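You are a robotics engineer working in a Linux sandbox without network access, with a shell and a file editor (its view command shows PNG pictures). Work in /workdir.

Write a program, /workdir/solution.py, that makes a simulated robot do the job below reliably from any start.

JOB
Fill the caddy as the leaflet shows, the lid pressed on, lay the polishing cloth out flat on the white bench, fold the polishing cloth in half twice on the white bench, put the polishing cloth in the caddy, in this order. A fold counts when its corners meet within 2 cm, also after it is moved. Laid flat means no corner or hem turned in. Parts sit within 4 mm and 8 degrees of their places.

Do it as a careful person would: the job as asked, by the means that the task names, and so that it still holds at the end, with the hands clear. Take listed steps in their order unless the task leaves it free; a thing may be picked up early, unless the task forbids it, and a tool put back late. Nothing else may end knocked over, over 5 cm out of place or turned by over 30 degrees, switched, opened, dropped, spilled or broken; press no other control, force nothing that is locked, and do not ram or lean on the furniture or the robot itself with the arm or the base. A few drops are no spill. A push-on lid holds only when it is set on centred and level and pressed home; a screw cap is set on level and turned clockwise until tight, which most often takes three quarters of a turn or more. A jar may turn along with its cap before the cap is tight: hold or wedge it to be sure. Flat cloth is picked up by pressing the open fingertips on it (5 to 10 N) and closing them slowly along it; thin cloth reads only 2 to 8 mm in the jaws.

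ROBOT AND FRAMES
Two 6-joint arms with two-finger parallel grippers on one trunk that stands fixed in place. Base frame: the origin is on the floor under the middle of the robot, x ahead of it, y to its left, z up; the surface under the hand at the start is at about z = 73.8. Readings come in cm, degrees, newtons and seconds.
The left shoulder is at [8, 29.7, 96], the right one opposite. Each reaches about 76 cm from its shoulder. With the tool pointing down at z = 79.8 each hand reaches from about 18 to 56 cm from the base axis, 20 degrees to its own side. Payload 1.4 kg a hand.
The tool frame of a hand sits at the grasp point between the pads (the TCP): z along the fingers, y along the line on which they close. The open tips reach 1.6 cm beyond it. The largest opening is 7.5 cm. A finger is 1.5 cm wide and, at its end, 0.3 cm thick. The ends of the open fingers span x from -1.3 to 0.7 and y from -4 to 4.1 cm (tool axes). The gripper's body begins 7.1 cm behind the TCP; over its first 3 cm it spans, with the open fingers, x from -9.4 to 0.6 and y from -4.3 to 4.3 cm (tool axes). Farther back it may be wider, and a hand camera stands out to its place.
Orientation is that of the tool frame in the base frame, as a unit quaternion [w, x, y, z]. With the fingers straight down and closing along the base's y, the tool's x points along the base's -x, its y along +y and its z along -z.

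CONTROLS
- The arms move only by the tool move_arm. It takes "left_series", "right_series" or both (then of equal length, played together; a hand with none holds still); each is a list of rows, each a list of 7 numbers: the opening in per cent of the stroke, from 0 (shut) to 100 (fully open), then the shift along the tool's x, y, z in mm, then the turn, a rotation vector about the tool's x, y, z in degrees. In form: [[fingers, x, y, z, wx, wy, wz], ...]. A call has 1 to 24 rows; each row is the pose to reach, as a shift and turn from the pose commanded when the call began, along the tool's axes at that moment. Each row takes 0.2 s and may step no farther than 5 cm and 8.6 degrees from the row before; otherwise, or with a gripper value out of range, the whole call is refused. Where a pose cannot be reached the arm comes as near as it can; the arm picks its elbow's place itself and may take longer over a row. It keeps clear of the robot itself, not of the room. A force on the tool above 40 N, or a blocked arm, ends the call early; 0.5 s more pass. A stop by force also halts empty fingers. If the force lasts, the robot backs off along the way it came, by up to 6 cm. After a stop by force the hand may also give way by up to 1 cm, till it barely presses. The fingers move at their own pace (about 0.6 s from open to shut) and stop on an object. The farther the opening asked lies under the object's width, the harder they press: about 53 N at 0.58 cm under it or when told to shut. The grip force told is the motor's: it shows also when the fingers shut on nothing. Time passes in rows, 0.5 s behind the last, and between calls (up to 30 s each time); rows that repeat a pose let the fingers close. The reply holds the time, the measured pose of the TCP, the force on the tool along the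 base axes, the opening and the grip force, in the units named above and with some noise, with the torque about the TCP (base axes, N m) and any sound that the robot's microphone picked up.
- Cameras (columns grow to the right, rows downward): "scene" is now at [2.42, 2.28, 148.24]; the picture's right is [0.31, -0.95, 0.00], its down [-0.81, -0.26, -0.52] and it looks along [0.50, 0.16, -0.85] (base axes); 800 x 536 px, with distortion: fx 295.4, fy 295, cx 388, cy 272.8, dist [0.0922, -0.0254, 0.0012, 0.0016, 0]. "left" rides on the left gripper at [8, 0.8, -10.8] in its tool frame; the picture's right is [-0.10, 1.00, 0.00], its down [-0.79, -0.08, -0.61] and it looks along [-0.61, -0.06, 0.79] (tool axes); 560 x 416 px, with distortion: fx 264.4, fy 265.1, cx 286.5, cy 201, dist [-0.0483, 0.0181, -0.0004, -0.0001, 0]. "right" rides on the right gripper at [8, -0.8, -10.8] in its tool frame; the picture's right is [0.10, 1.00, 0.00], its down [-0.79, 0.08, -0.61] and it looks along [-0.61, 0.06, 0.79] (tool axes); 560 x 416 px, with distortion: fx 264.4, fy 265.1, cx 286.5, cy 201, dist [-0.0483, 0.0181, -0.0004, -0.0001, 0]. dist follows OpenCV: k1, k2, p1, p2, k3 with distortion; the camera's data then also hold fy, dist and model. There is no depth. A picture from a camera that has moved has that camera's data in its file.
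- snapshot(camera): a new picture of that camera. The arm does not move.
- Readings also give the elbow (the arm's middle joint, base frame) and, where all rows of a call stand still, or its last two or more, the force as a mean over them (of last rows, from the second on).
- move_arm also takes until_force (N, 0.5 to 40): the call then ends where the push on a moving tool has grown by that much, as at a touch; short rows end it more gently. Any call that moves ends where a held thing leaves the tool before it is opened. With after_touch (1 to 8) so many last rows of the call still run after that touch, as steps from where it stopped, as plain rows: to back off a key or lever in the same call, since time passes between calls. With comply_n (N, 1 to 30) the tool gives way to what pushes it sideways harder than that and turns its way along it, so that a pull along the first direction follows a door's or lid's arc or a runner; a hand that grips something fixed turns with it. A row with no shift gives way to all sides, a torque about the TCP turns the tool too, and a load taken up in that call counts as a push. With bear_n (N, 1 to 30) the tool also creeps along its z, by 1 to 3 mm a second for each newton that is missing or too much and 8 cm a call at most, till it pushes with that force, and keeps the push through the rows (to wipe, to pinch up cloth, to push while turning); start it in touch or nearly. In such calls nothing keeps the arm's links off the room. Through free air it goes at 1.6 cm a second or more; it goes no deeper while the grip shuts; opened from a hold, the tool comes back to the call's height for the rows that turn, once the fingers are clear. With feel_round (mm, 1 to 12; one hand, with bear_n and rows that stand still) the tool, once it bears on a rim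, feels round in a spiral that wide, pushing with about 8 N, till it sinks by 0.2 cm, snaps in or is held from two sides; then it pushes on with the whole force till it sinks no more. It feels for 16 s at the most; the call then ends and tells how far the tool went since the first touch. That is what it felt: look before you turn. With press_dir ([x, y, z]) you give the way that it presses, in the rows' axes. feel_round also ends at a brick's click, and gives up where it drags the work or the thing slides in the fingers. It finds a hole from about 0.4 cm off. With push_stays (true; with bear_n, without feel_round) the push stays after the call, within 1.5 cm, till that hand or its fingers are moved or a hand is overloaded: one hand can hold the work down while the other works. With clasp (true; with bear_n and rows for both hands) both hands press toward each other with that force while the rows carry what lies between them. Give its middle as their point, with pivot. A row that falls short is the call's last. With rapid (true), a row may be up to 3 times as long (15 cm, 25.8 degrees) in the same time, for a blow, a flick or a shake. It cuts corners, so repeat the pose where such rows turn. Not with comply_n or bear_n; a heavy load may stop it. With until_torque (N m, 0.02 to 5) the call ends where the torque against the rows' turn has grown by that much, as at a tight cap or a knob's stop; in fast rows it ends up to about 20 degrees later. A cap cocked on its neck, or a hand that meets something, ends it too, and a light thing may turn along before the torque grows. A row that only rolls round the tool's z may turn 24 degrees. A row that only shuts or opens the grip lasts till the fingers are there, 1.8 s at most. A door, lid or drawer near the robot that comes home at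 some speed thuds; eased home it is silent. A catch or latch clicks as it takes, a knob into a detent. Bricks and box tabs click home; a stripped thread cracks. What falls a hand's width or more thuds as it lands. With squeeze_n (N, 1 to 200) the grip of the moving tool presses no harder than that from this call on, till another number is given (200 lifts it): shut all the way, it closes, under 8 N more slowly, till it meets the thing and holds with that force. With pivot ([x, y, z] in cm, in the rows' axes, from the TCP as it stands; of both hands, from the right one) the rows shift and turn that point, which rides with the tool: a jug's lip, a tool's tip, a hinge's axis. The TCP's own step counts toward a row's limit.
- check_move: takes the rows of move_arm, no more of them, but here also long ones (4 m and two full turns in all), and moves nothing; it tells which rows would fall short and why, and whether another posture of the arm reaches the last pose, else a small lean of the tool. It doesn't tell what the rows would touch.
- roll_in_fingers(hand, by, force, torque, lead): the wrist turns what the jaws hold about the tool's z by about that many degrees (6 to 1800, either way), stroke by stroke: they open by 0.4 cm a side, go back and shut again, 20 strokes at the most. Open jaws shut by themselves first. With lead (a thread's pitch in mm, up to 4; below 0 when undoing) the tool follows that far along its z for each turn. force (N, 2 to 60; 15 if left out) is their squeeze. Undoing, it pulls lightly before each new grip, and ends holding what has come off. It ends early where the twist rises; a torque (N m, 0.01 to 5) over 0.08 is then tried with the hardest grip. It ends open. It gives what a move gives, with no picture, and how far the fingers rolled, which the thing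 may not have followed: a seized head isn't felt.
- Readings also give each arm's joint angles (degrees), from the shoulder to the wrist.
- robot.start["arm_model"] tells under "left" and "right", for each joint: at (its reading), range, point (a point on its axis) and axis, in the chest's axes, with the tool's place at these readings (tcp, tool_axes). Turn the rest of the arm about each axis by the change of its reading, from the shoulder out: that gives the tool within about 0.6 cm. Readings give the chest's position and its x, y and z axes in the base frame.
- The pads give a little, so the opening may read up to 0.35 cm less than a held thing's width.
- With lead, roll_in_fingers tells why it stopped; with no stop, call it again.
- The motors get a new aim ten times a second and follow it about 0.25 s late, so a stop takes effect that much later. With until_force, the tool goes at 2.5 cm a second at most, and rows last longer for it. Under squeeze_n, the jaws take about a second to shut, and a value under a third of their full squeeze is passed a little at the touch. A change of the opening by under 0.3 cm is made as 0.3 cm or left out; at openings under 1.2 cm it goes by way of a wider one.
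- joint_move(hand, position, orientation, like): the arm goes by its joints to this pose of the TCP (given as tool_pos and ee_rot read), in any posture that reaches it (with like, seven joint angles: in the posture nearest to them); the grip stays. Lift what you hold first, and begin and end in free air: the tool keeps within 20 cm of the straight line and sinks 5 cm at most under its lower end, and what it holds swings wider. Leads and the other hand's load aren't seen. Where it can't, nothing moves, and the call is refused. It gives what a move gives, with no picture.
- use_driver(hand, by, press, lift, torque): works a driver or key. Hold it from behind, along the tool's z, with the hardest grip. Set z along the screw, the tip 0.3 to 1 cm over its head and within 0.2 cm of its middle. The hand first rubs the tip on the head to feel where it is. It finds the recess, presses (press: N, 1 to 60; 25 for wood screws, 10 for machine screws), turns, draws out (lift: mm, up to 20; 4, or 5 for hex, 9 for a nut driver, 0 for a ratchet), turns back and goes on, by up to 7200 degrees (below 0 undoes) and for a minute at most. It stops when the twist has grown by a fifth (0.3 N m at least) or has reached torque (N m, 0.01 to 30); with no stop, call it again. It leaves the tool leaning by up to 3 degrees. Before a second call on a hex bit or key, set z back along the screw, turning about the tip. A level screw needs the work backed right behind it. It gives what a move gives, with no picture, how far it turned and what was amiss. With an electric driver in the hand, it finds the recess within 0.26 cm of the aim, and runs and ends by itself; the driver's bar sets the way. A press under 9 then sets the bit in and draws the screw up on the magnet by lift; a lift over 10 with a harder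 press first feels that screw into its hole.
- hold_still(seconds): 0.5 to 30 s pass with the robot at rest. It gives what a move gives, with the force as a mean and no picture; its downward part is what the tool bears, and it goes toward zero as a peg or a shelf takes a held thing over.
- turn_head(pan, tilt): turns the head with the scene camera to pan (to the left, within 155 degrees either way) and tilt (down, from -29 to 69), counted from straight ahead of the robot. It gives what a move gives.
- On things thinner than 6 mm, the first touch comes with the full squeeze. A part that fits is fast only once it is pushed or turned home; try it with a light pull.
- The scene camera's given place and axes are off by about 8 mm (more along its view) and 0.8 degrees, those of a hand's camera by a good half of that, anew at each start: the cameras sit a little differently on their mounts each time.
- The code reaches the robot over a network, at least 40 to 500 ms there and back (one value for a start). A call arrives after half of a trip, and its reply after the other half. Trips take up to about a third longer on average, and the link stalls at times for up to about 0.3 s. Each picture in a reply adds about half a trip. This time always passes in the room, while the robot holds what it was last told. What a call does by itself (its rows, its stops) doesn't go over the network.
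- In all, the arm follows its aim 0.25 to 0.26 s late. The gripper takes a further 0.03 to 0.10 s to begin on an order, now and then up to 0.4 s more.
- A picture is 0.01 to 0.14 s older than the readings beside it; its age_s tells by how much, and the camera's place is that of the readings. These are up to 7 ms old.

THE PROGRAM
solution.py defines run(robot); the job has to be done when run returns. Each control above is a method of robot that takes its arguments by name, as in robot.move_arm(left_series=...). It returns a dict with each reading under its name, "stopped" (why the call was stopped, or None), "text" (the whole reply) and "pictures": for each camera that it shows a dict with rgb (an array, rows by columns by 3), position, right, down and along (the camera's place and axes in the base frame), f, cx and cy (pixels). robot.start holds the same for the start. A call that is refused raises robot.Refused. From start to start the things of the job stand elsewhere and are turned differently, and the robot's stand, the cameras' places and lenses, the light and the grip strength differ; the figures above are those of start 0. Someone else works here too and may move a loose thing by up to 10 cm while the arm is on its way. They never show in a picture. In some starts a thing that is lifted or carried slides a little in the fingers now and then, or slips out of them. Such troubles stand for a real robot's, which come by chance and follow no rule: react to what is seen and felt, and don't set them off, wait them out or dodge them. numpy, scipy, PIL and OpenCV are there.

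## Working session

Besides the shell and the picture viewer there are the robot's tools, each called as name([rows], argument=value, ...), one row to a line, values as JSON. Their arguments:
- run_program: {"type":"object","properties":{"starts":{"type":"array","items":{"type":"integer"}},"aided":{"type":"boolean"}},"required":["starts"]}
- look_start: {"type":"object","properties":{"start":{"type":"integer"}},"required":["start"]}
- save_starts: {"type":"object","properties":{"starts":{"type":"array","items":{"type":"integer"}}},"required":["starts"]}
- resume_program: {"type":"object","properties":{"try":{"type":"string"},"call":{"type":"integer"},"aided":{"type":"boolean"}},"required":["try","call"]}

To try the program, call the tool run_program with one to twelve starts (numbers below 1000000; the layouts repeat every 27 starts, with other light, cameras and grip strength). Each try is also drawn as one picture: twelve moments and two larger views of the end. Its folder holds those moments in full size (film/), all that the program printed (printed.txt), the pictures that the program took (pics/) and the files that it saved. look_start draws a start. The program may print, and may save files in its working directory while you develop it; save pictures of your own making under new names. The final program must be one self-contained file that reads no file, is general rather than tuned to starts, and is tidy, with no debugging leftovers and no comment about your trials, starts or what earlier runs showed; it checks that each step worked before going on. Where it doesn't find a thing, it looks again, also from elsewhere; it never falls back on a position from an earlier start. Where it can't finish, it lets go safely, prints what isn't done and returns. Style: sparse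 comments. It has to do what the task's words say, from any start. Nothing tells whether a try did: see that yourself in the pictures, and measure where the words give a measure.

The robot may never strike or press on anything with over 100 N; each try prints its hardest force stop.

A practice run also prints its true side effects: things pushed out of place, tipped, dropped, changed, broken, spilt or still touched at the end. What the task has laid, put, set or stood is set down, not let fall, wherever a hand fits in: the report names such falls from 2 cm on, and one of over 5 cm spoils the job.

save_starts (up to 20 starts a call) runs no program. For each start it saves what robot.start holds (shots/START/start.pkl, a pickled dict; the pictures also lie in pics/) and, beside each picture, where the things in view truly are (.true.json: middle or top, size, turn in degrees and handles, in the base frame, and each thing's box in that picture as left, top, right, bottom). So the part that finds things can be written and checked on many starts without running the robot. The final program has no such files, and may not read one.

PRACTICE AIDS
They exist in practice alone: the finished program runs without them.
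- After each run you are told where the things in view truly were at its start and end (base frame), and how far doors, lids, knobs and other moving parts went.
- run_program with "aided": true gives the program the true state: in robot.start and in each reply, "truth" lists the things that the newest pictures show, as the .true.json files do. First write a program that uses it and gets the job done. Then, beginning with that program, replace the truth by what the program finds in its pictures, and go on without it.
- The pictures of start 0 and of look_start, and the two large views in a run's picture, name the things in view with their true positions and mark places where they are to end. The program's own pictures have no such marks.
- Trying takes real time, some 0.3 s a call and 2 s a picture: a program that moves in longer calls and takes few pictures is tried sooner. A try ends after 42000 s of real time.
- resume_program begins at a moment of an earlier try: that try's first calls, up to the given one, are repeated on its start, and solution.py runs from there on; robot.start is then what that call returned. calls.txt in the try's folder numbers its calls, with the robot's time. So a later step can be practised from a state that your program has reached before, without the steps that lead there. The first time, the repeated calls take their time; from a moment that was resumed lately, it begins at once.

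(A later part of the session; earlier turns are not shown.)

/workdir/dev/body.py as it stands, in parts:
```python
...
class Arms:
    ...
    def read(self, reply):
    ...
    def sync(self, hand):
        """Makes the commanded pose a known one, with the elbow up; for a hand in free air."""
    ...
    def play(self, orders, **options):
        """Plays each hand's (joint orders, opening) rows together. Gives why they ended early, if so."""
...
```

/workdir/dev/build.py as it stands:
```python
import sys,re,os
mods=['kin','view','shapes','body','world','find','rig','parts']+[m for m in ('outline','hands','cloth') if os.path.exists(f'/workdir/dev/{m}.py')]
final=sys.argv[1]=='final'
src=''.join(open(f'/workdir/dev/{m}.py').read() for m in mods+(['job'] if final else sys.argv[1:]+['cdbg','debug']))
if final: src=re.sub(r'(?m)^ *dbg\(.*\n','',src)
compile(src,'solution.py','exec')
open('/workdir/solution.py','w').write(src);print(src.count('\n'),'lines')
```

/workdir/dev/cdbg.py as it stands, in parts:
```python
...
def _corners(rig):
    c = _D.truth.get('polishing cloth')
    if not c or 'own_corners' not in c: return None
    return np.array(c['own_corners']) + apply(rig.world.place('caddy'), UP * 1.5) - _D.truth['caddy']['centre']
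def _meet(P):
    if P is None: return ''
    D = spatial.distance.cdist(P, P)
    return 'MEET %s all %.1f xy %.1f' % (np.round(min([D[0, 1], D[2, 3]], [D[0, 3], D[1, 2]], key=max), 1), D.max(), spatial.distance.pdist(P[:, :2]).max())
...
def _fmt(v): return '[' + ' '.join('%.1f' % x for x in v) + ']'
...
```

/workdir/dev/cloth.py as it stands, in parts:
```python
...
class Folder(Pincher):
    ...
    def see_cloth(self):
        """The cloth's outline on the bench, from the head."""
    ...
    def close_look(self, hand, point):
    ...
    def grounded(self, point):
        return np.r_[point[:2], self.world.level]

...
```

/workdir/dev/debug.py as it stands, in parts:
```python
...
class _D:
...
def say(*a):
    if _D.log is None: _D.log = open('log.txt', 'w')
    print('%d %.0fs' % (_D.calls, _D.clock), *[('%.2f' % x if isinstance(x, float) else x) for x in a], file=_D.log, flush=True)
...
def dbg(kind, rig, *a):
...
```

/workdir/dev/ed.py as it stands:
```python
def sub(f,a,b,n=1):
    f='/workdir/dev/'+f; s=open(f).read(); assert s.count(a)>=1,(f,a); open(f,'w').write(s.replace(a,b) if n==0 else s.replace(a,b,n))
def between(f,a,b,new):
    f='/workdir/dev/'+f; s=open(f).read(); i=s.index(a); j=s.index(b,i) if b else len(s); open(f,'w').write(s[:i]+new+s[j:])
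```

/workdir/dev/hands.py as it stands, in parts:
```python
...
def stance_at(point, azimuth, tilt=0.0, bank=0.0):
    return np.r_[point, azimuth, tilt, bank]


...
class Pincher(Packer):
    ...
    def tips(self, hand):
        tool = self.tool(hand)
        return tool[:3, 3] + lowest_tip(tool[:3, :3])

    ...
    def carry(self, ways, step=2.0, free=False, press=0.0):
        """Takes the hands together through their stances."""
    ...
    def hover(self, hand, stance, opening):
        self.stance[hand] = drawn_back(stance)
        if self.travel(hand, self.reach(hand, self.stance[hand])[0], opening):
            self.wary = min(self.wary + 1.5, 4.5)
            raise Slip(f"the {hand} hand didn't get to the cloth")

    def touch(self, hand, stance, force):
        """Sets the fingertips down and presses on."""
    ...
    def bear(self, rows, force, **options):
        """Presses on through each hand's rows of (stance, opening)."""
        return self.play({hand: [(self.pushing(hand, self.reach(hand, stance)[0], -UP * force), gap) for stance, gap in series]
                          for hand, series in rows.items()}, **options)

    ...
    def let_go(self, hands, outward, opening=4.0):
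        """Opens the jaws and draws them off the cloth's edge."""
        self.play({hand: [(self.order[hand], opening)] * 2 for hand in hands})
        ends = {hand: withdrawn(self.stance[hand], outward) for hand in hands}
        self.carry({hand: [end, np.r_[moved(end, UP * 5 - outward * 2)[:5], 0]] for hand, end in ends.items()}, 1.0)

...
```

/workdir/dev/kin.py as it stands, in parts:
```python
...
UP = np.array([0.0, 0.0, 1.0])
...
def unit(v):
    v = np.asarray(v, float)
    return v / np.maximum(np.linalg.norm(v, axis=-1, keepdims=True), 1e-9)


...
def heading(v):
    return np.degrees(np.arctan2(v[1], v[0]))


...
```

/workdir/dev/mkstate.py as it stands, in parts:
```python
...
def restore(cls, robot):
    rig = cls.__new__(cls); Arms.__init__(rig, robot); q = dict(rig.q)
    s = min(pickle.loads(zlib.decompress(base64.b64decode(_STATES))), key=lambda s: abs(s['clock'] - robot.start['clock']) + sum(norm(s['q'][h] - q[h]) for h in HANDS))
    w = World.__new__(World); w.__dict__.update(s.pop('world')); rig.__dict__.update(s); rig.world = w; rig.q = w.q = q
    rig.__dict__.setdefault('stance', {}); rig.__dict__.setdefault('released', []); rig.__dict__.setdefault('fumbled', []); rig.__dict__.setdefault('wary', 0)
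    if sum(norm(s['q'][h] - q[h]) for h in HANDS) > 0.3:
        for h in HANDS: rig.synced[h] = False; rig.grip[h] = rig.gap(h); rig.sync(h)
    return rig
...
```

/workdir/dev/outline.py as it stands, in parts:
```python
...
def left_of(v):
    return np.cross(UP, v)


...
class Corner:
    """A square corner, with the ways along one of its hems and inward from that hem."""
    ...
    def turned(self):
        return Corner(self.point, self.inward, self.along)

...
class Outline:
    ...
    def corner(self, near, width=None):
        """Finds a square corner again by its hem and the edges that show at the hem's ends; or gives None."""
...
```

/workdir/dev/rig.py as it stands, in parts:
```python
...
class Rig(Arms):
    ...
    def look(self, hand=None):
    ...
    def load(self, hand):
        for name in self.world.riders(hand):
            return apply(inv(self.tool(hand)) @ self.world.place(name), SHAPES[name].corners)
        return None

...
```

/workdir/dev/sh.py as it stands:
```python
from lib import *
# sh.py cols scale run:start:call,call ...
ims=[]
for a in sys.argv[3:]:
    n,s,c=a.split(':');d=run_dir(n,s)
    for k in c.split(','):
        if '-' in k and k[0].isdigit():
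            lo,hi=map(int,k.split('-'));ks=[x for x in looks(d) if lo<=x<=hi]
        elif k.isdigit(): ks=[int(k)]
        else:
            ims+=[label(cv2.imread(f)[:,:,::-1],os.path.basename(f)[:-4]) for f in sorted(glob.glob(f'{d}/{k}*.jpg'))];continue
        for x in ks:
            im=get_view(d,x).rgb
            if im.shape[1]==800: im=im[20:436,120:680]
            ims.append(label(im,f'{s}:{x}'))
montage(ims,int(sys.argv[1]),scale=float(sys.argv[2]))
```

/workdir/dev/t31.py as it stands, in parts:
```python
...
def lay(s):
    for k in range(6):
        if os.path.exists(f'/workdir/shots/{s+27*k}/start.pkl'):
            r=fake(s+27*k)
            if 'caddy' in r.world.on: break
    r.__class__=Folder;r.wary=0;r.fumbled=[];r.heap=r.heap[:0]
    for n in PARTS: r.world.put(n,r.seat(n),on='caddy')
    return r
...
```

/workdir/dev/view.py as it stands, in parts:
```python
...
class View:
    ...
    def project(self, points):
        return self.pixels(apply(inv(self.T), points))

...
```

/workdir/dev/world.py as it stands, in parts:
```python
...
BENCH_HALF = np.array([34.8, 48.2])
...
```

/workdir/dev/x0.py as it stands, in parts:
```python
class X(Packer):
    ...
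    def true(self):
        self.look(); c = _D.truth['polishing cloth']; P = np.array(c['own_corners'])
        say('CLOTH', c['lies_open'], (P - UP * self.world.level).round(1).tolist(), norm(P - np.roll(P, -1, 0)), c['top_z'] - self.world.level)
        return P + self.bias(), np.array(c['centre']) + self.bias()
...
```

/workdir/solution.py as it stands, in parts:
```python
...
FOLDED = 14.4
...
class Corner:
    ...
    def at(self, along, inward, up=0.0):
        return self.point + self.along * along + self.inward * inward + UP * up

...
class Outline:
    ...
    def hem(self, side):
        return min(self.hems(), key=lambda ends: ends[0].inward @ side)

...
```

```bash
cd /workdir/dev && cat t31.py | head -30; python - <<'EOF'
import json,glob,numpy as np
for s in range(27):
    f=glob.glob(f'/workdir/shots/{s}/pics/*scene.true.json')[0]; T=json.load(open(f)); T=T if isinstance(T,list) else T.get('things',T)
    b=[t for t in T if t['name']=='white bench'][0]; c=np.array(b.get('top',b.get('centre'))); a=np.radians(b.get('turn',b.get('turn_deg',0))+90)
    n=np.array([np.cos(a),np.sin(a)]); d=c[:2]@n-34.8
    cd=[t for t in T if t['name']=='caddy'][0]
    print(s,'turn %.0f'%np.degrees(a),'edge x at y=-15,0,15,45:',[round((d-y*n[1])/n[0]) for y in (-15,0,15,45)],'z',c[2],'caddy',np.round(cd.get('centre',cd.get('top'))[:2]))
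EOF
```

```text
from t6 import *
import lib
exec(open('cdbg.py').read())
def lay(s):
    for k in range(6):
        if os.path.exists(f'/workdir/shots/{s+27*k}/start.pkl'):
            r=fake(s+27*k)
            if 'caddy' in r.world.on: break
    r.__class__=Folder;r.wary=0;r.fumbled=[];r.heap=r.heap[:0]
    for n in PARTS: r.world.put(n,r.seat(n),on='caddy')
    return r
def chain_plan(r,S):
    c,*p=r.plan_first(square_hems(S,CLOTH_SIDE));out=' F1 %.1f '%c
    if c>1e9: return out
    out+=_plan(p);M={g.hand:m for g,_,m in p[0]};side=-M['left'].inward
    c,*p=r.plan_second(hems_of(np.array([M['left'].at(0,FOLDED),M['right'].at(0,FOLDED),M['right'].point,M['left'].point])),side);out+=' |F2 %.1f '%c
    if c>1e9: return out
    out+=_plan(p);m=p[2];loose=Corner(m.at(FOLDED,0),-m.along,m.inward) if m.along@side>0 else m
    c,*p=r.plan_stow(loose)
    if c>5:
        b,*sh=r.plan_shove(loose);out+=' |%.1f shove %.1f'%(c,b)
        if b+1<c:
            out+=' %s %d %s'%(sh[0][0],sh[2],(sh[1][-1]-sh[1][0])[:2].astype(int));loose=loose.swung(sh[2],sh[1][0,:3]).shifted((sh[1][-1]-sh[1][0])[:3]);c,*p=r.plan_stow(loose)
    return out+' |stow %.1f '%c+(_plan(p) if c<1e9 else '')
if __name__=='__main__':
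  for s in map(int,sys.argv[1:]):
    r=lay(s);t=time.time();lib.dbg=lambda k,*a:k=='site' and globals().update(SC=a[1]);S=r.site=r.find_site()
    print(s,'%.1f'%SC,S[:2,3].astype(int),round(heading(S[:3,0])),'%.0fs'%(time.time()-t),chain_plan(r,S),'%.0fs'%(time.time()-t),flush=True)
0 turn 90 edge x at y=-15,0,15,45: [-1633123935319444, -246601714233249984, -491570304531180544, -981507485127041664] z 73.8 caddy [ 46. -12.]
1 turn 90 edge x at y=-15,0,15,45: [-220471731268137376, -465440321566067904, -710408911863998464, -1200346092459859712] z 74.6 caddy [ 58. -25.]
2 turn 90 edge x at y=-15,0,15,45: [-818195091595087872, -1063163681893018496, -1308132272190949120, -1798069452786810112] z 73.5 caddy [ 27. -52.]
3 turn 90 edge x at y=-15,0,15,45: [-357654141834978432, -602622732132908928, -847591322430839552, -1337528503026700544] z 73.0 caddy [ 39. -30.]
4 turn 90 edge x at y=-15,0,15,45: [-369086009382215232, -614054599680145792, -859023189978076288, -1348960370573937408] z 73.3 caddy [ 43. -34.]
5 turn 90 edge x at y=-15,0,15,45: [-369086009382215232, -614054599680145792, -859023189978076288, -1348960370573937408] z 73.3 caddy [ 41. -34.]
6 turn 90 edge x at y=-15,0,15,45: [-514434039625654016, -759402629923584512, -1004371220221515136, -1494308400817376256] z 74.8 caddy [ 41. -39.]
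7 turn 90 edge x at y=-15,0,15,45: [-158413021725995008, -403381612023925568, -648350202321856128, -1138287382917717120] z 75.0 caddy [ 53. -23.]
8 turn 90 edge x at y=-15,0,15,45: [-344589150352422208, -589557740650352768, -834526330948283264, -1324463511544144384] z 73.0 caddy [ 43. -36.]
9 turn 90 edge x at y=-15,0,15,45: [-514434039625654016, -759402629923584512, -1004371220221515136, -1494308400817376256] z 73.6 caddy [ 50. -45.]
10 turn 90 edge x at y=-15,0,15,45: [-561794633749920576, -806763224047851136, -1051731814345781632, -1541668994941642752] z 74.7 caddy [ 35. -42.]
11 turn 90 edge x at y=-15,0,15,45: [-491570304531180544, -736538894829111040, -981507485127041664, -1471444665722902784] z 74.2 caddy [ 41. -38.]
12 turn 90 edge x at y=-15,0,15,45: [-160046145661314528, -405014735959245056, -649983326257175680, -1139920506853036672] z 74.6 caddy [ 55. -24.]
13 turn 90 edge x at y=-15,0,15,45: [-106153055795769792, -351121646093700352, -596090236391630848, -1086027416987492096] z 73.7 caddy [ 47. -20.]
14 turn 90 edge x at y=-15,0,15,45: [-351121646093700352, -596090236391630848, -841058826689561344, -1330996007285422592] z 74.0 caddy [ 50. -36.]
15 turn 90 edge x at y=-15,0,15,45: [-344589150352422208, -589557740650352768, -834526330948283264, -1324463511544144384] z 75.0 caddy [ 42. -32.]
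16 turn 90 edge x at y=-15,0,15,45: [-97987436119172096, -342956026417102656, -587924616715033216, -1077861797310894336] z 74.9 caddy [ 55. -20.]
17 turn 90 edge x at y=-15,0,15,45: [-295595432292836096, -540564022590766656, -785532612888697216, -1275469793484558336] z 73.5 caddy [ 63. -28.]
18 turn 90 edge x at y=-15,0,15,45: [-961909997903207296, -1206878588201137920, -1451847178499068416, -1941784359094929408] z 74.8 caddy [ 28. -60.]
19 turn 90 edge x at y=-15,0,15,45: [-445842834342233536, -690811424640164096, -935780014938094592, -1425717195533955584] z 73.3 caddy [ 45. -39.]
20 turn 90 edge x at y=-15,0,15,45: [-310293547710711872, -555262138008642432, -800230728306572928, -1290167908902434304] z 74.6 caddy [ 55. -30.]
21 turn 90 edge x at y=-15,0,15,45: [-274364821133682112, -519333411431612672, -764302001729543296, -1254239182325404416] z 73.4 caddy [ 49. -30.]
22 turn 90 edge x at y=-15,0,15,45: [-488304056660541376, -733272646958471936, -978241237256402432, -1468178417852263680] z 74.8 caddy [ 38. -39.]
23 turn 90 edge x at y=-15,0,15,45: [-279264192939640736, -524232783237571264, -769201373535501824, -1259138554131362816] z 74.1 caddy [ 40. -32.]
24 turn 90 edge x at y=-15,0,15,45: [-241702342427291360, -486670932725221888, -731639523023152512, -1221576703619013632] z 74.5 caddy [ 50. -26.]
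25 turn 90 edge x at y=-15,0,15,45: [40828098382988536, -204140491914942016, -449109082212872512, -939046262808733568] z 73.5 caddy [ 56. -10.]
26 turn 90 edge x at y=-15,0,15,45: [-1203612340330498560, -1448580930628429056, -1693549520926359552, -2183486701522220800] z 74.6 caddy [  3. -60.]
```

```bash
cd /workdir/dev && python - <<'EOF'
from t31 import *
o=[]
for s in range(27):
    r=lay(s); B=r.bench; n=B[:2,0]; d=B[:2,3]@n-BENCH_HALF[0]
    o.append('%d:%.0f° %s'%(s,heading(B[:3,0]),[round((d-y*n[1])/n[0]) for y in (-10,15,45)]))
print('  '.join(o))
EOF
```

```text
0:9° [26, 23, 18]  1:5° [30, 28, 25]  2:-32° [24, 39, 58]  3:-6° [25, 27, 31]  4:-5° [23, 26, 28]  5:-7° [21, 24, 28]  6:-12° [23, 28, 34]  7:8° [29, 25, 21]  8:2° [26, 25, 24]  9:-9° [29, 33, 37]  10:-15° [23, 29, 37]  11:-12° [24, 30, 36]  12:7° [33, 30, 26]  13:10° [25, 21, 15]  14:-4° [28, 29, 31]  15:1° [24, 24, 23]  16:14° [27, 21, 13]  17:-6° [39, 42, 45]  18:-36° [34, 53, 74]  19:-6° [21, 24, 27]  20:1° [29, 29, 28]  21:3° [25, 24, 22]  22:-8° [23, 27, 31]  23:6° [19, 16, 13]  24:2° [23, 22, 21]  25:14° [33, 27, 19]  26:-54° [40, 74, 116]
```

```bash
cd /workdir/dev && grep -n "def jaws" -A12 rig.py body.py parts.py | cut -c1-170; cat > c22.py <<'EOF'

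def both(rig, tag, hand, c):
    dbg('tell', rig, tag, hand, c); v = rig.look(); u = v.project(rig.tips(hand) - UP * min(7, rig.tips(hand)[2] - rig.world.level)).astype(int)
    cv2.imwrite('m%03d.jpg' % _D.calls, cv2.resize(np.pad(v.rgb, ((99, 99), (99, 99), (0, 0)))[u[1] + 19:u[1] + 179, u[0] + 19:u[0] + 179, ::-1], (340, 340), interpolation=cv2.INTER_CUBIC))
    A = np.array([c.along, c.inward, UP]); say('  P', tag, '%.2f' % rig.gap(hand), *[_fmt(A @ (p - rig.tips(hand))) for p in _corners(rig)], _meet(_corners(rig)))

def run(robot):
    rig = restore(Folder, robot); hand = 'left'
    outline = rig.see_cloth()
    a, b = outline.hem(-rig.sides[0])
    c = Corner(rig.grounded((a.point + b.point) / 2), a.inward, a.along)
    st = lambda c, back, z, bank: stance_at(c.at(W, back, z), heading(c.along), TILT, bank * c.spin)
    rig.hover(hand, st(c, 0, 5, 0), OPEN)
    o = rig.close_look(hand, c.at(7, 0)); a, b = [o.corner(e.turned(), FOLDED) for e in (a, b)]
    mid = rig.grounded((a.at(W, 0) + b.at(W, 0)) / 2); along = unit(a.along + b.along); say('MID', mid - c.at(W, 0), mid - _corners(rig).mean(0))
    c = Corner(mid - along * W, along, left_of(along) * SPIN)
    rig.touch(hand, st(c, 0, 0.2, 0), FORCE)
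    for gap in np.linspace(OPEN, 1.4, 5)[1:]: rig.bear({hand: [(st(c, 0, 0.2, 0), gap)] * 2}, FORCE, squeeze_n=12)
    both(rig, 'half', hand, c)
    rig.carry({hand: [st(c, 0, 0.5, 0)]}); rig.play({hand: [(rig.order[hand], 0.0)] * 2})
    rig.carry({hand: [st(c, 0, 6, 0)]}, 1.0); both(rig, 'lift', hand, c)
    rig.carry({hand: [st(c, 0, 19, 0)]}, 1.0); rig.sync(hand); both(rig, 'hang', hand, c)
    rig.carry({hand: [st(c, *COURSE[0])]}, 1.0, free=True); rig.read(robot.hold_still(seconds=1.5)); both(rig, 'bank', hand, c)
    rig.carry({hand: [st(c, *s) for s in COURSE[1:]]}, 1.0, free=True); both(rig, 'down', hand, c)
    rig.let_go([hand], -c.inward); both(rig, 'off', hand, c)
W = 7.5; OPEN = 5.0; FORCE = 7; TILT = 0; SPIN = -1
COURSE = ((10, 18, 40), (8, 15.5, 45), (1, 12, 45), (-6, 6, 50), (-11, 1.5, 55))
MAXN = 7; LIMIT = 1500; DOWN = 1
EOF
python build.py state c22
```

```text
rig.py:172:    def jaws(self, hand, grip, rows=2, **options):
rig.py-173-        return self.play({hand: [(self.order[hand], grip)] * rows}, **options)
rig.py-174-
rig.py-175-    def detours(self, hand, ends):
rig.py-176-        """Ways by the joints between two sets of readings, from the lowest to the most roundabout."""
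rig.py-177-        for out in (0, 9):
rig.py-178-            for height, draw_in in ((0, 0), (8, 0), (12, 0), (16, 0), (20, 0), (25, 0), (25, 0.3), (34, 0.3)):
rig.py-179-                sides = []
rig.py-180-                for q in ends:
rig.py-181-                    T = self.world.tool(hand, q)
rig.py-182-                    up = shifted(T, UP * max(0, self.world.level + height - T[2, 3]) + [out * (T[0, 3] < 32), 0, 0])
rig.py-183-                    sides.append([q] + self.line(hand, up, 1.5, T, False))
rig.py-184-                middle = through(sides[0][-1], sides[1][-1])
3091 lines
```

resume_program(try="120_start149", call=347, aided=true)

```text
start 149: the program ran to its end; ended at 684 s after 35 calls; force stops 0; side effects: none; picture: runs/124_start149/film.png
truly, at the start (base frame, cm): caddy middle [50.2, -36.1, 76.1], turned -97.0 degrees; beeswax tin middle [51.2, 0.6, 76.8], turned 15.0 degrees; round wax brush middle [64.7, -13.8, 80.1], turned -127.0 degrees; small oil flask middle [34.9, -18.2, 78.7], turned 148.0 degrees; cork block middle [42.6, -12.4, 77.0], turned 74.0 degrees; tin lid middle [37.1, 2.1, 75.1], turned -96.0 degrees; polishing cloth middle [47.1, 21.7, 76.9], its own corners [[51.0, 19.1, 74.7], [58.5, 24.7, 77.2], [47.0, 27.3, 74.7], [37.0, 15.6, 74.7]], 21% lying open; white bench top [63.0, -1.7, 74.6], turned -94.0 degrees; caddy top [46.2, -35.6, 75.2], turned -97.0 degrees; brush stand middle [55.2, -14.1, 75.8], turned -94.0 degrees
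truly, at the end (base frame, cm): caddy middle [50.2, -36.1, 76.1], turned -97.0 degrees; beeswax tin middle [61.7, -30.2, 77.4], turned -23.0 degrees; round wax brush middle [61.1, -35.4, 80.7], turned -159.0 degrees; small oil flask middle [60.7, -39.8, 79.3], turned 10.0 degrees; cork block middle [59.9, -45.2, 77.6], turned 83.0 degrees; tin lid middle [61.7, -30.2, 79.3], turned -144.0 degrees; polishing cloth middle [43.5, 14.8, 75.8], its own corners [[42.5, 19.4, 74.7], [49.8, 9.3, 74.7], [50.7, 9.3, 74.7], [34.8, 5.9, 76.2]], 30% lying open; white bench top [63.0, -1.7, 74.6], turned -94.0 degrees; caddy top [46.2, -35.6, 75.2], turned -97.0 degrees; brush stand middle [55.2, -14.1, 75.8], turned -94.0 degrees; leaflet middle [82.5, -2.6, 87.9], turned -95.0 degrees
F50 real 150s
```

```bash
cd /workdir/dev && grep " P \|MID\|rror" ../runs/124*/log.txt | cut -c1-200; python sh.py 6 0.7 124:149:m
```

```text
5 638s MID [ 0.36 -0.02 -0.01] [-6.24  1.98 -0.85]
15 652s   P half 1.28 [7.3 -13.9 0.1] [6.4 -12.6 0.8] [7.0 13.0 1.5] [6.6 13.5 1.2] MEET [1.7 0.7] all 27.5 xy 27.4
20 658s   P lift 0.24 [7.0 -14.3 -5.5] [6.8 -11.0 -4.5] [7.9 10.6 -4.4] [6.3 13.8 -4.4] MEET [3.4 3.6] all 28.1 xy 28.1
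23 662s   P hang 0.24 [-5.3 -10.4 -18.8] [6.8 1.0 -13.2] [6.9 2.5 -13.2] [-5.0 10.7 -17.7] MEET [17.5 15.2] all 21.1 xy 21.1
27 669s   P bank 0.24 [-3.2 -13.9 -17.2] [5.3 2.9 -13.6] [6.1 5.3 -12.6] [-5.4 1.1 -16.1] MEET [15.2  2.7] all 21.8 xy 21.3
31 677s   P down 0.24 [-3.5 6.1 -1.2] [6.3 13.7 -1.2] [7.1 13.4 -1.2] [-7.1 21.2 0.4] MEET [15.6  0.9] all 16.2 xy 16.2
35 683s   P off 4.03 [-2.7 7.9 -8.5] [7.2 15.4 -8.5] [8.0 15.2 -8.5] [-6.3 23.0 -7.0] MEET [15.6  0.9] all 16.3 xy 16.3
```

View /workdir/v/a.png

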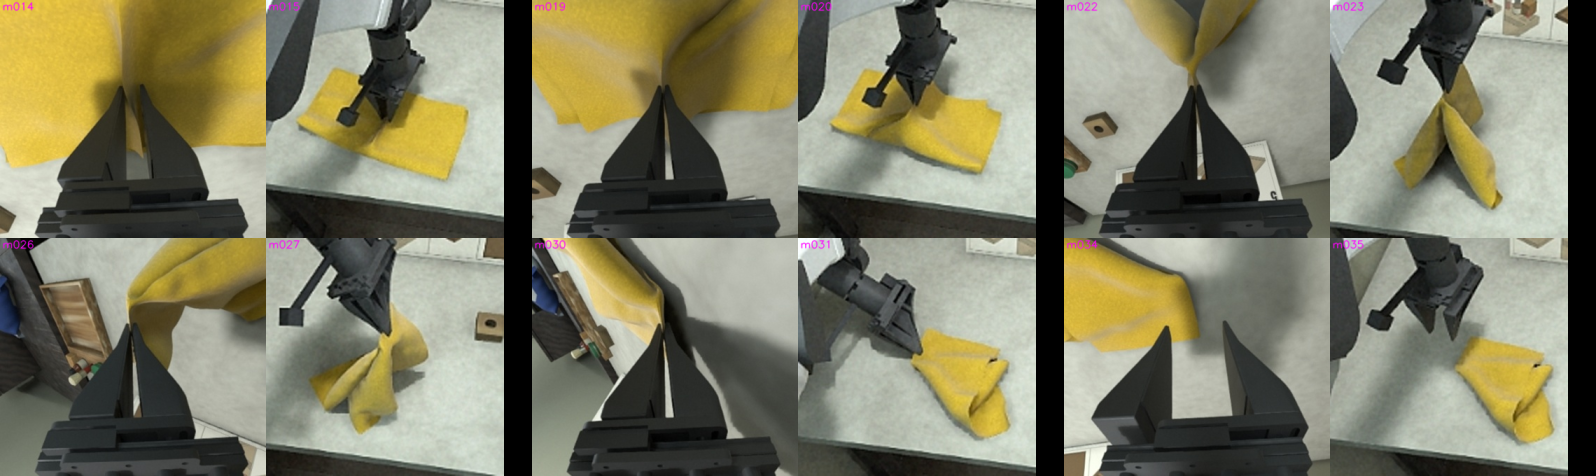

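```bash
cd /workdir/dev && python - <<'EOF'
from ed import *
sub('c22.py',"heading(c.along), TILT, bank * c.spin)","heading(c.along), TILT - 45 * (1 if bank else min(1, max(0, z - 6) / 16)), bank * c.spin)")
sub('c22.py',"st(c, 0, 19, 0)","st(c, 0, 25, 0)")
between('c22.py',"W = 7.5","MAXN","W = 1.2; OPEN = 5.0; FORCE = 7; TILT = 35; SPIN = -1\nCOURSE = ((12, 24, 30), (10, 21.5, 35), (1, 17, 45), (-9, 8, 50), (-15, 1.5, 55))\n")
EOF
python build.py state c22
```

```text
3091 lines
```

resume_program(try="120_start149", call=347, aided=true)

```text
start 149: the program ran to its end; ended at 688 s after 35 calls; force stops 0; side effects: none; picture: runs/125_start149/film.png
truly, at the start (base frame, cm): caddy middle [50.2, -36.1, 76.1], turned -97.0 degrees; beeswax tin middle [51.2, 0.6, 76.8], turned 15.0 degrees; round wax brush middle [64.7, -13.8, 80.1], turned -127.0 degrees; small oil flask middle [34.9, -18.2, 78.7], turned 148.0 degrees; cork block middle [42.6, -12.4, 77.0], turned 74.0 degrees; tin lid middle [37.1, 2.1, 75.1], turned -96.0 degrees; polishing cloth middle [47.1, 21.7, 76.9], its own corners [[51.0, 19.1, 74.7], [58.5, 24.7, 77.2], [47.0, 27.3, 74.7], [37.0, 15.6, 74.7]], 21% lying open; white bench top [63.0, -1.7, 74.6], turned -94.0 degrees; caddy top [46.2, -35.6, 75.2], turned -97.0 degrees; brush stand middle [55.2, -14.1, 75.8], turned -94.0 degrees
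truly, at the end (base frame, cm): caddy middle [50.2, -36.1, 76.1], turned -97.0 degrees; beeswax tin middle [61.7, -30.2, 77.4], turned -23.0 degrees; round wax brush middle [61.1, -35.4, 80.7], turned -159.0 degrees; small oil flask middle [60.7, -39.8, 79.3], turned 10.0 degrees; cork block middle [59.9, -45.2, 77.6], turned 83.0 degrees; tin lid middle [61.7, -30.2, 79.3], turned -144.0 degrees; polishing cloth middle [38.0, 20.6, 75.7], its own corners [[29.4, 13.6, 76.7], [34.2, 13.9, 74.7], [34.7, 12.4, 75.0], [32.4, 11.6, 77.3]], 25% lying open; white bench top [63.0, -1.7, 74.6], turned -94.0 degrees; caddy top [46.2, -35.6, 75.2], turned -97.0 degrees
F50 real 183s
```

```bash
cd /workdir/dev && grep " P \|MID\|rror" ../runs/125*/log.txt | cut -c1-200; python sh.py 6 0.7 125:149:m
```

```text
5 637s MID [ 0.16 -0.26 -0.03] [-12.46   3.58  -0.85]
15 652s   P half 1.26 [12.8 -14.6 0.4] [11.5 -14.0 0.5] [11.4 14.5 1.4] [11.5 14.0 1.3] MEET [1.4 0.5] all 29.1 xy 29.1
20 658s   P lift 0.20 [10.9 -14.1 -5.8] [9.5 -13.2 -5.6] [9.9 12.9 -4.6] [10.0 12.7 -4.5] MEET [1.6 0.2] all 27.0 xy 27.0
23 664s   P hang 0.20 [-1.5 -1.1 -20.7] [0.6 -2.5 -18.0] [0.0 1.8 -18.2] [-2.3 2.5 -19.5] MEET [3.7 2.8] all 6.0 xy 5.8
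27 671s   P bank 0.20 [-4.8 1.3 -20.5] [-1.1 -0.9 -18.3] [-2.4 2.6 -18.0] [-4.0 5.3 -18.7] MEET [4.5 3.7] all 6.8 xy 6.8
31 682s   P down 0.20 [-7.5 18.4 1.7] [-3.5 17.3 -1.4] [-2.7 18.5 -1.0] [-4.0 19.8 2.4] MEET [3.8 1.5] all 5.5 xy 4.8
35 687s   P off 4.00 [-7.4 20.8 -6.2] [-2.8 19.2 -8.2] [-2.0 20.5 -7.9] [-4.0 21.9 -5.6] MEET [3.7 1.6] all 5.7 xy 5.4
```

View /workdir/v/a.png

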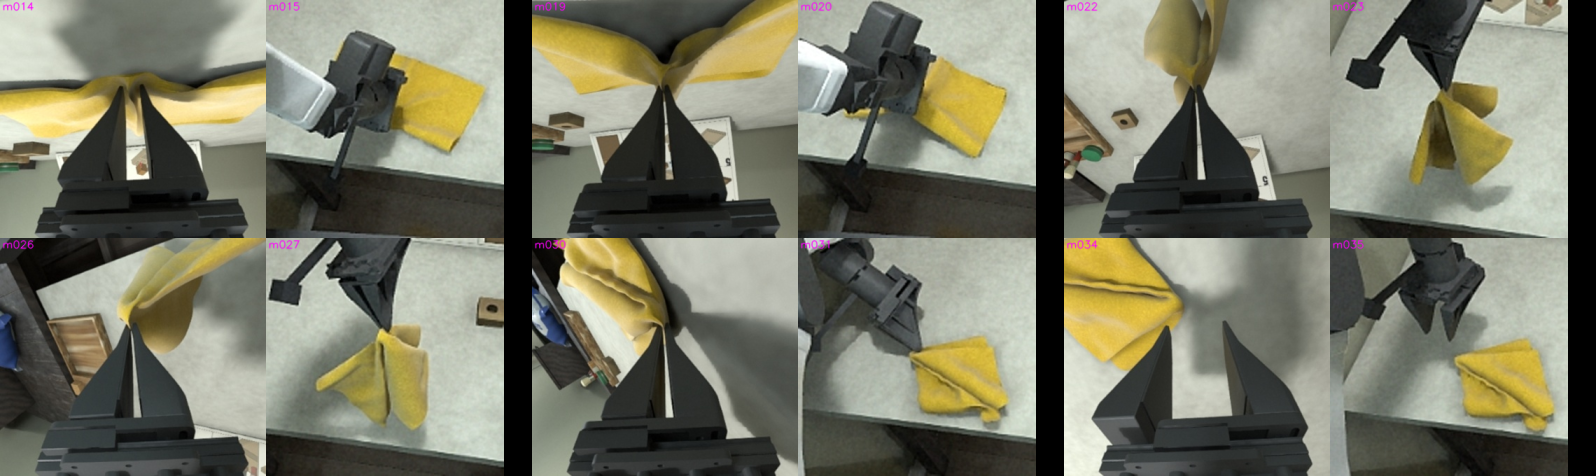

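```bash
cd /workdir/dev && cat > t53.py <<'EOF'
# corner positions per stage in the stack frame (u from fold-1 hems, v from fold-2 hems), layers A B C D, relative to B
import sys,glob,re,pickle,numpy as np
np.set_printoptions(precision=1,suppress=True,linewidth=200)
def P(l): return {int(k):np.array(list(map(float,v.split()))) for k,v in re.findall(r' (\d)\[([-\d. ]+)\]',l)}
R={'F':[],'G':[],'S':[]}
for run in sys.argv[1:]:
  for d in sorted(glob.glob('/workdir/runs/%s_*'%run)):
    L=open(d+'/log.txt').read().splitlines()
    idx=[i for i,l in enumerate(L) if ' FOLD ' in l and ' tow ' in l]
    if not idx: continue
    L=L[idx[-1]:]; offs=[l for l in L if ' T ' in l and ' off ' in l]; lifts=[l for l in L if ' T ' in l and ' lift ' in l]
    folds=[l for l in L if ' FOLD ' in l and ' a' in l]
    if len(offs)<2: continue
    g=P(offs[1]); mv=list(P(lifts[0]))
    if len(g)<4 or len(mv)!=2: continue
    f=P([l for l in L if ' T ' in l and ' down ' in l][0]); top=max(f,key=lambda k:f[k][2]); bot=min(f,key=lambda k:f[k][2]); tops={top,(bot+2)%4}
    C=[k for k in mv if k in tops][0]; D=[k for k in mv if k not in tops][0]; B=(D+2)%4; A=(C+2)%4
    far=' a10' in folds[0]; G=np.array([g[k] for k in (A,B,C,D)])*[-1 if far else 1,1,1]; G[:,:2]-=G[1,:2].copy()
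    out='%s %s G %s'%(d[-12:],folds[0].split()[4:7],' '.join(str(p) for p in G)); R['G'].append(G)
    if len(offs)>2 and len(P(offs[2]))==4:
        s=P(offs[2]); S=np.array([s[k] for k in (A,B,C,D)]); S[:,:2]-=S[1,:2].copy(); S[:,2]-=0.6
        S=min((S,S[:,[1,0,2]]),key=lambda X:np.abs(X-G).sum()); R['S'].append(S); out+='\n%33s S %s'%('',' '.join(str(p) for p in S))
    print(out)
from scipy.spatial.distance import pdist
for k in 'GS':
    X=np.array(R[k]); m=np.median(X,0); print(k,'median',*m); Y=X-m*[1,1,0]
    print('  xy',np.array([pdist(x[:,:2]).max() for x in X]),'3D',np.array([pdist(x).max() for x in X]));print('  comp xy',np.array([pdist(x[:,:2]).max() for x in Y]),'3D',np.array([pdist(x).max() for x in Y]))
EOF
python t53.py 116 120
```

```text
116_start135 ['l', 't12', 'a10'] G [ 1.  -1.2  0.1] [0.  0.  0.3] [-0.2 -1.6  0.3] [-1.1 -0.1  0.6]
                                  S [ 1.5 -0.7  0.2] [0.  0.  0.1] [ 0.  -1.2  0.1] [-1.3  0.1  0.2]
116_start136 ['l', 't0', 'a10'] G [-0.3 -0.4  0.1] [0.  0.  0.3] [-0.7  0.   2.1] [-0.9  1.8  1. ]
                                  S [-0.7  0.4  0.1] [0.  0.  0.2] [-0.8  0.3  1.2] [-0.9  2.6  0.5]
116_start139 ['l', 't12', 'a10'] G [0.1 0.8 0.1] [0.  0.  0.1] [0.4 0.2 0.7] [-0.1  1.2  1.3]
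                                  S [-0.1  0.2  0.1] [0.  0.  0.2] [1.  1.7 0.4] [-1.4  1.1  0.7]
116_start140 ['l', 't0', 'a10'] G [-0.9 -0.6  0.1] [0.  0.  1.3] [-0.3 -0.4  2. ] [-0.9  1.5  2.6]
                                  S [-0.2 -0.3  0.3] [0.  0.  0.9] [ 0.1 -0.2  1.1] [-0.8  1.9  2. ]
116_start142 ['l', 't12', 'a10'] G [ 0.7 -1.2  0. ] [0.  0.  0.6] [-0.9 -0.7  1.5] [-1.7  1.2  1. ]
                                  S [ 0.2 -0.3  0.2] [0. 0. 1.] [-0.8 -0.4  2.1] [-2.   1.3  1.6]
116_start143 ['l', 't24', 'a10'] G [1.5 2.  0.1] [0.  0.  0.2] [0.7 1.8 0.5] [-1.2  1.8  1.6]
                                  S [0.  1.2 0.1] [0.  0.  1.5] [0.4 2.1 1.2] [-2.1  1.5  2.2]
116_start145 ['l', 't24', 'a10'] G [-1.5 -3.1  0.1] [0.  0.  0.3] [-0.3 -2.9  1.5] [-0.9 -2.5  2.3]
                                  S [-1.2 -3.1  0.3] [0.  0.  0.3] [-0.1 -2.8  0.9] [-0.8 -2.4  0.8]
116_start147 ['l', 't24', 'a10'] G [ 0.2 -0.1  0.7] [0.  0.  0.8] [ 0.1 -0.3  1. ] [-0.9  1.1  1.2]
                                  S [ 0.4 -0.6  0.7] [0.  0.  0.8] [-0.2  0.2  0.9] [-1.2  1.5  1.1]
120_start149 ['l', 't12', 'a10'] G [-0.2  0.5  0.2] [0.  0.  0.3] [0.1 0.2 0.6] [-0.7  1.6  2.1]
                                  S [ 0.7 -0.8  0.2] [0.  0.  0.4] [-0.1  0.4  0.6] [-0.8  1.4  1.4]
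G median [ 0.1 -0.4  0.1] [0.  0.  0.3] [-0.2 -0.3  1. ] [-0.9  1.2  1.3]
  xy [2.4 2.3 1.2 2.1 3.4 2.7 3.4 1.7 1.7] 3D [2.4 2.5 1.7 3.3 3.5 3.1 3.4 1.7 2.5]
  comp xy [1.3 0.7 1.4 1.1 1.6 2.8 3.7 0.4 0.9] 3D [1.3 2.  1.9 2.7 2.  2.9 4.2 0.6 2. ]
S median [ 0.  -0.3  0.2] [0.  0.  0.4] [-0.1  0.2  0.9] [-1.2  1.4  1.1]
  xy [2.9 2.8 2.5 2.3 2.7 2.6 3.3 2.6 2.7] 3D [2.9 2.8 2.5 2.8 3.1 3.  3.3 2.7 2.9]
  comp xy [1.8 1.5 2.2 0.9 1.1 2.3 3.8 0.6 1. ] 3D [1.8 1.6 2.2 1.9 2.2 2.7 3.9 0.7 1.3]
```

```bash
cd /workdir/dev && cat > t54.py <<'EOF'
# compact story of the cloth per start
import sys,glob,re
for d in sorted(glob.glob('/workdir/runs/%s_*'%sys.argv[1])):
    o=[];on=False
    for l in open(d+'/log.txt'):
        w=l.split()
        if len(w)<3: continue
        k=w[2]
        if k=='CLOTH': on=True;o.append('\n   %s:%s%s/%s'%(w[0],'aFG'[int(w[3])],w[5],w[7][:-1]) if w[3]!='0' and '-v' in sys.argv else '|%s:%s%s/%s'%(w[0],'aFG'[int(w[3])],w[5][2:] if w[5][0]=='0' else w[5],w[7][:-1]))
        elif not on: continue
        elif k=='pinch': o.append(('H' if len(re.findall(r' [lr] ',l))>1 else 'p')+','.join(x[2:] for x in re.findall(r'/-?\d+ (\d\.\d\d)',l)))
        elif k=='lack': o.append('k'+w[3][:3])
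        elif k=='slip': o.append('!'+' '.join(w[5:8]))
        elif k=='sweep': o.append('S%s%s/%s'%(w[3][0],w[5][1:],w[6][:-1]))
        elif k=='FOLD': o.append('FOLD'+w[3][:3])
        elif k=='SITE': o.append('SITE'+w[3][:3])
        elif k=='END': o.append(' '.join(w[2:]))
        if k=='CLOTH' and 'MEET' in l: o.append(l[l.index('MEET')+5:].strip().split(' all')[0])
    print(d[-3:],' '.join(o)[:int(sys.argv[2]) if len(sys.argv)>2 else 900])
EOF
python t54.py 116 620
```

```text
Traceback (most recent call last):
  File "/workdir/dev/t54.py", line 14, in <module>
    elif k=='sweep': o.append('S%s%s/%s'%(w[3][0],w[5][1:],w[6][:-1]))
                                                           ~^^^
IndexError: list index out of range
```

```bash
cd /workdir/dev && sed -i "s|w\[5\]\[1:\],w\[6\]\[:-1\]|w[-2],w[-1]|" t54.py && python t54.py 116 560
```

```text
135 |186:a24/14.3 SITE11. p21 |210:a34/18.8 p32 p21 |252:a70/10.2 p17 p24 |293:a97/1.0 k0.3 k0.7 k0.0 k0.4 |304:a97/1.0 FOLD9.0 Sl15/0.00 Sl20/0.00 Sl12/0.00 Sl25/0.17 Sr15/0.21 |390:F50/0.1 [1.1 1.6] FOLD0.5 Sl15/0.28 |422:G26/0.6 [1.9 1.6] FOLDinf |431:G27/0.3 [1.8 1.5] FOLD2.5 Sr15/0.42 END MEET [1.8 1.7] all 2.9 xy 2.9
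136 |222:a19/16.7 SITE4.6 |226:a20/17.6 p25 |250:a38/18.8 p25 p28 |293:a74/7.0 p23 p11 |335:a98/0.5 k1.3 k1.0 k-0. k1.1 k0.9 k-0. |364:a98/0.4 FOLD2.9 Sl15/0.21 Sr15/0.21 |410:F50/0.1 [0.7 1.2] FOLD4.9 Sl15/0.29 |443:G27/0.4 [0.5 2.1] FOLDinf |453:G27/0.3 [0.6 2.3] FOLD3.9 Sr15/0.53 END MEET [2.3 1.3] all 2.8 xy 2.8
138 |142:a20/17.6 SITE3.5 p20 |163:a19/17.8 p44 |190:a35/10.2 p31 p44 |235:a61/8.7 p24 p20 |276:a97/0.7 k0.3 k0.6 k0.6 k0.4 |288:a97/0.7 FOLD3.5 Sl15/0.00 Sl20/0.00 Sl12/0.00 Sl25/0.00 |349:a97/0.5 SITE3.5 H27,31 |379:a94/1.2 H27,24 |414:a89/2.2 H20,24 |444:a90/2.2 H20,24 |482:a94/2.0 H27,20 |512:a97/0.7 k0.1 k0.1 k0.2 k0.1 |525:a97/0.7 FOLD4.2 Sl15/0.00 |548:a97/0.5 SITE3.6 k0.1 k0.7 k0.2 k0.1 |560:a98/0.5 FOLDinf |561:a98/0.5 SITE3.6 H24,27 |593:a92/1.7 H24,27 |627:a97/1.3 H27,24 |658:a92/1.9
139 |258:a29/14.9 SITE3.7 p27 p16 |315:a60/14.0 p23 p27 |356:a97/0.8 k0.0 k0.2 k1.4 k2.0 k0.2 |377:a97/0.8 H27,27 |416:a99/0.8 k0.2 k0.7 k0.9 k1.5 k0.2 |437:a99/0.6 H23,23 |476:a96/1.0 k0.3 k0.0 k0.4 k0.5 |489:a96/1.0 FOLDinf |490:a96/1.0 SITE3.6 H27,27 |521:a95/1.6 p20 p20 |563:a1.00/0.5 k0.1 kNon k0.4 k0.2 |574:a1.00/0.5 FOLD2.7 Sl15/0.23 Sr15/0.23 |618:F50/0.2 [2.1 3. ] FOLD1.6 Sl15/0.27 |650:G26/0.2 [1.2 0.8] FOLDinf |659:G26/0.2 [1.1 0.9] FOLD2.6 Sr15/1.44 END MEET [1.7 2. ] all 2.6 xy 2.5
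140 |170:a25/15.2 SITE3.4 p00 p00 p00 |223:a27/15.2 p40 |251:a44/12.9 p32 p25 |293:a53/16.8 p25 p00 p22 |349:a96/0.7 k0.7 k0.7 k0.9 k0.8 k0.0 |367:a96/1.0 FOLD4.0 Sl15/0.18 Sr15/0.22 |409:F49/0.1 [1.6 1. ] FOLD1.3 Sl15/0.29 |441:G26/0.3 [1.6 2.1] FOLDinf |450:G26/0.2 [1.5 2.3] FOLD1.8 Sr15/0.54 END MEET [0.7 2.5] all 2.8 xy 2.3
141 |267:a25/15.3 SITE4.4 p43 p15 |322:a51/13.1 p19 p25 |382:a63/11.7 p25 p29 |432:a96/0.8 k0.1 k1.7 kNon k0.1 k0.2 |452:a97/0.6 H25,22 |487:a98/0.5 k1.7 k1.9 k0.5 k0.5 k-0. |507:a98/0.6 H29,25 |541:a99/0.5 k0.3 k1.4 k1.7 k0.4 k0.2 |560:a99/0.3 H29,22 |596:a98/0.6 k2.4 k2.1 k0.8 k0.6 k-0. |616:a98/0.6 H29,25 |650:a98/0.5 k0.4 k1.8 k1.5 k0.2 k0.3 |669:a98/0.5 H25,25 |704:a98/0.5 k1.5 k1.2 k0.3 k0.9 k0.4 k-0. |731:a98/0.5 FOLD11. Sl15/0.00 Sl20/0.00 Sl12/0.22 |779:a96/0.9 SITE4.4 k1.6 k1.8 k0.2 k0.5 k-0. |800:a96/0.8 H22,00 p00 p00 |863:a94/2.2 H22,25 |895:a96
142 |264:a21/14.3 SITE7.9 p24 |288:a36/17.3 p00 p22 p36 |347:a52/15.2 p00 p28 |385:a35/19.8 p30 p21 |428:a54/9.8 p30 p21 |472:a94/1.7 H20,28 |504:a98/0.9 k0.2 k0.3 k0.1 k0.2 |516:a98/0.9 FOLD3.8 Sl15/0.20 Sr15/0.00 Sr20/0.23 |573:F50/0.2 [1.7 3.1] FOLD0.5 Sl15/0.29 |605:G27/0.5 [2.1 1.6] FOLDinf |616:G27/0.5 [2.1 1.6] FOLD0.5 Sr15/0.43 END MEET [2.1 0.9] all 3.0 xy 2.7
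143 |128:a24/12.1 SITE3.6 p23 p38 |168:a64/12.5 p17 p23 |210:a60/6.5 p26 p29 |253:a76/7.5 H26,26 |287:a94/1.6 H00,00 H26,00 p20 |359:a90/4.3 H26,26 |389:a94/2.0 |396:a94/2.0 H26,26 |429:a98/0.5 k0.3 k1.6 k1.2 k0.0 k0.5 |448:a98/0.5 FOLD3.5 Sl15/0.00 Sl20/0.23 Sr15/0.20 |504:F50/0.1 [2.9 1.9] FOLD2.4 Sl15/0.26 |538:G27/0.7 [2.5 2.2] FOLDinf |547:G27/0.4 [2.5 2.2] FOLD0.3 Sr15/0.52 END MEET [1.8 2.7] all 2.9 xy 2.5
145 |166:a23/16.2 SITE4.9 p20 p29 |211:a50/10.5 p26 p26 |251:a74/5.0 p24 p24 |290:a86/3.9 p26 p24 |331:a89/3.0 p24 p26 |372:a97/0.8 k-0. k0.4 k0.9 k0.8 k0.0 |391:a98/0.9 FOLD5.8 |419:a98/0.9 SITE5.1 |450:a98/0.9 k0.3 k0.4 k0.4 k0.0 |468:a98/0.9 FOLD17. Sl15/0.19 Sr15/0.24 |514:F50/0.2 [3.8 0.8] FOLD8.7 Sl15/0.29 |546:G25/0.2 [2.4 3.1] FOLDinf |555:G25/0.2 [2.2 3.1] FOLD7.5 Sr15/0.55 END MEET [1. 2.9] all 3.3 xy 3.3
147 |194:a28/12.0 SITE5.4 p23 p62 |236:a62/8.8 |240:a62/8.8 |244:a62/8.8 |248:a62/8.8 |252:a62/8.8 |256:a62/8.8 |260:a62/8.8 |266:a62/8.8 |270:a62/8.8 p25 p00 p00 p35 |346:a55/11.8 p00 p00 p00 |393:a60/11.0 p21 p23 |432:a97/0.6 k0.2 kNon k0.4 k0.2 |443:a97/0.6 FOLD5.1 Sl15/0.18 Sr15/0.00 Sr20/0.21 |498:F50/0.1 [1.1 0.5] FOLD4.4 Sl15/0.28 |529:G26/0.4 [1.7 0.3] FOLDinf |539:G26/0.3 [1.6 0.2] FOLD0.7 Sr15/0.51 END MEET [1.7 0.7] all 2.7 xy 2.6
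148 |170:a23/15.7 SITE20. p19 |194:a37/19.2 p42 p27 |237:a51/17.6 p30 p22 |282:a75/8.9 H26,19 |315:a95/1.7 H17,19 p25 p22 |372:a92/1.3 p19 p19 |419:a98/0.4 k0.5 k0.4 k0.1 k0.4 |432:a98/0.4 FOLDinf |433:a98/0.4 SITE19. H26,19 |466:a98/0.4 k0.5 k0.4 k0.0 k0.3 |479:a98/0.4 FOLDinf |480:a98/0.4 SITE19. H26,21 |513:a97/0.7 k0.6 k0.4 k0.1 k-0. |526:a97/0.7 FOLDinf |527:a98/0.7 SITE19. H27,19 |559:a97/0.9 k0.7 k0.4 k0.0 k-0. |572:a98/0.9 FOLDinf |573:a98/0.9 SITE19. H26,24 |605:a98/0.9
149 |187:a20/19.4 SITE3.7 p20 p41 |239:a56/16.8 p27 p27 |280:a99/0.4 k0.1 k0.8 k0.3 k0.1 |291:a99/0.5 FOLD3.4 Sl15/0.00 Sl20/0.00 Sl12/0.00 Sl25/0.00 |351:a99/0.4 SITE3.6 H27,24 |383:a98/0.4 k0.1 k1.0 k0.9 k0.1 k0.5 |402:a99/0.4 FOLD3.4 Sl15/0.19 Sr15/0.00 Sr20/0.26 |458:F50/0.2 [1.3 1.4] FOLD1.7 Sl15/0.20 Sl20/0.20 Sl12/0.20 Sl25/0.20 |529:F50/0.1 [1.1 1.6] SITE3.7 p27 p27 |572:a52/11.3 p26 p26 |613:a55/10.8 p26 p26 |658:a99/0.2 k0.1 k0.6 k0.5 k0.2 |669:a99/0.2 FOLD4.1 Sl15/0.00 Sl20/0.00 Sl12/0.00 Sl25/0.00 |731:a99/0.7 SITE3.7 H24,24 |765:a97/0.5 k0.2 k-0
```

```bash
cd /workdir/dev && for s in 141 139; do grep " lack " ../runs/116_start$s/log.txt | awk '$4>0.88 || $4=="None"' | cut -c1-90 | head -14; done; python - <<'EOF'
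import cv2,numpy as np,glob
rows=[]
for s in (141,139):
    d=f'/workdir/runs/116_start{s}/'
    ks=[int(l.split()[0]) for l in open(d+'log.txt') if ' lack ' in l and (l.split()[3]=='None' or float(l.split()[3])>0.88)][:12]
    for k in ks:
        im=cv2.imread(d+'k%03d.jpg'%k)[95:225,95:225]; im=cv2.resize(im,None,fx=1.5,fy=1.5,interpolation=cv2.INTER_CUBIC); cv2.putText(im,f'{s}:{k}',(3,13),0,.45,(255,0,255),1); rows.append(im)
rows+=[rows[0]*0]*(-len(rows)%8)
cv2.imwrite('/workdir/v/a.png',np.vstack([np.hstack(rows[k:k+8]) for k in range(0,len(rows),8)]))
EOF
```

```text
437 652s   lack 1.74 D 41.6/34.0 z [0.1 0.8 0.4 0.1] 1
445 669s   lack None D 41.5/35.4 z [0.1 2.1 0.4 0.1] 1
489 794s   lack 1.77 D 41.4/35.8 z [0.6 0.1 0.5 1.6] 1
497 811s   lack 1.96 D 41.6/35.7 z [0.6 0.1 0.5 1.6] 1
545 945s   lack 1.48 D 41.6/36.4 z [0.4 1.6 0.1 0.1] 1
552 960s   lack 1.71 D 41.6/38.0 z [0.4 1.9 0.1 0.1] 1
598 1086s   lack 2.42 D 41.2/35.7 z [0.6 0.1 1.2 1.9] 1
606 1103s   lack 2.15 D 41.3/35.4 z [0.7 0.2 1.1 1.9] 1
654 1236s   lack 1.82 D 40.9/36.1 z [1.1 1.5 0.2 0.1] 1
662 1253s   lack 1.51 D 40.9/38.8 z [1.1 2.6 0.2 0.1] 1
706 1379s   lack 1.50 D 41.1/36.8 z [0.9 0.1 0.1 1.8] 1
714 1394s   lack 1.29 D 41.1/37.2 z [1.0 0.1 0.1 1.8] 1
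720 1410s   lack 0.95 D 41.1/37.2 z [1.0 0.1 0.1 1.8] 3
781 1563s   lack 1.69 D 40.7/37.3 z [1.2 0.1 0.1 1.3] 1
364 542s   lack 1.48 D 40.1/40.8 z [1.5 0.1 0.4 1.9] 0
373 561s   lack 2.03 D 39.9/40.8 z [1.6 0.1 0.4 1.9] 0
425 720s   lack 0.95 D 40.6/39.5 z [0.6 1.9 0.1 0.1] 1
433 737s   lack 1.50 D 40.7/39.7 z [0.5 1.6 0.1 0.1] 1
567 1087s   lack None D 41.2/39.6 z [1.1 0.1 1.2 2.3] 3
```

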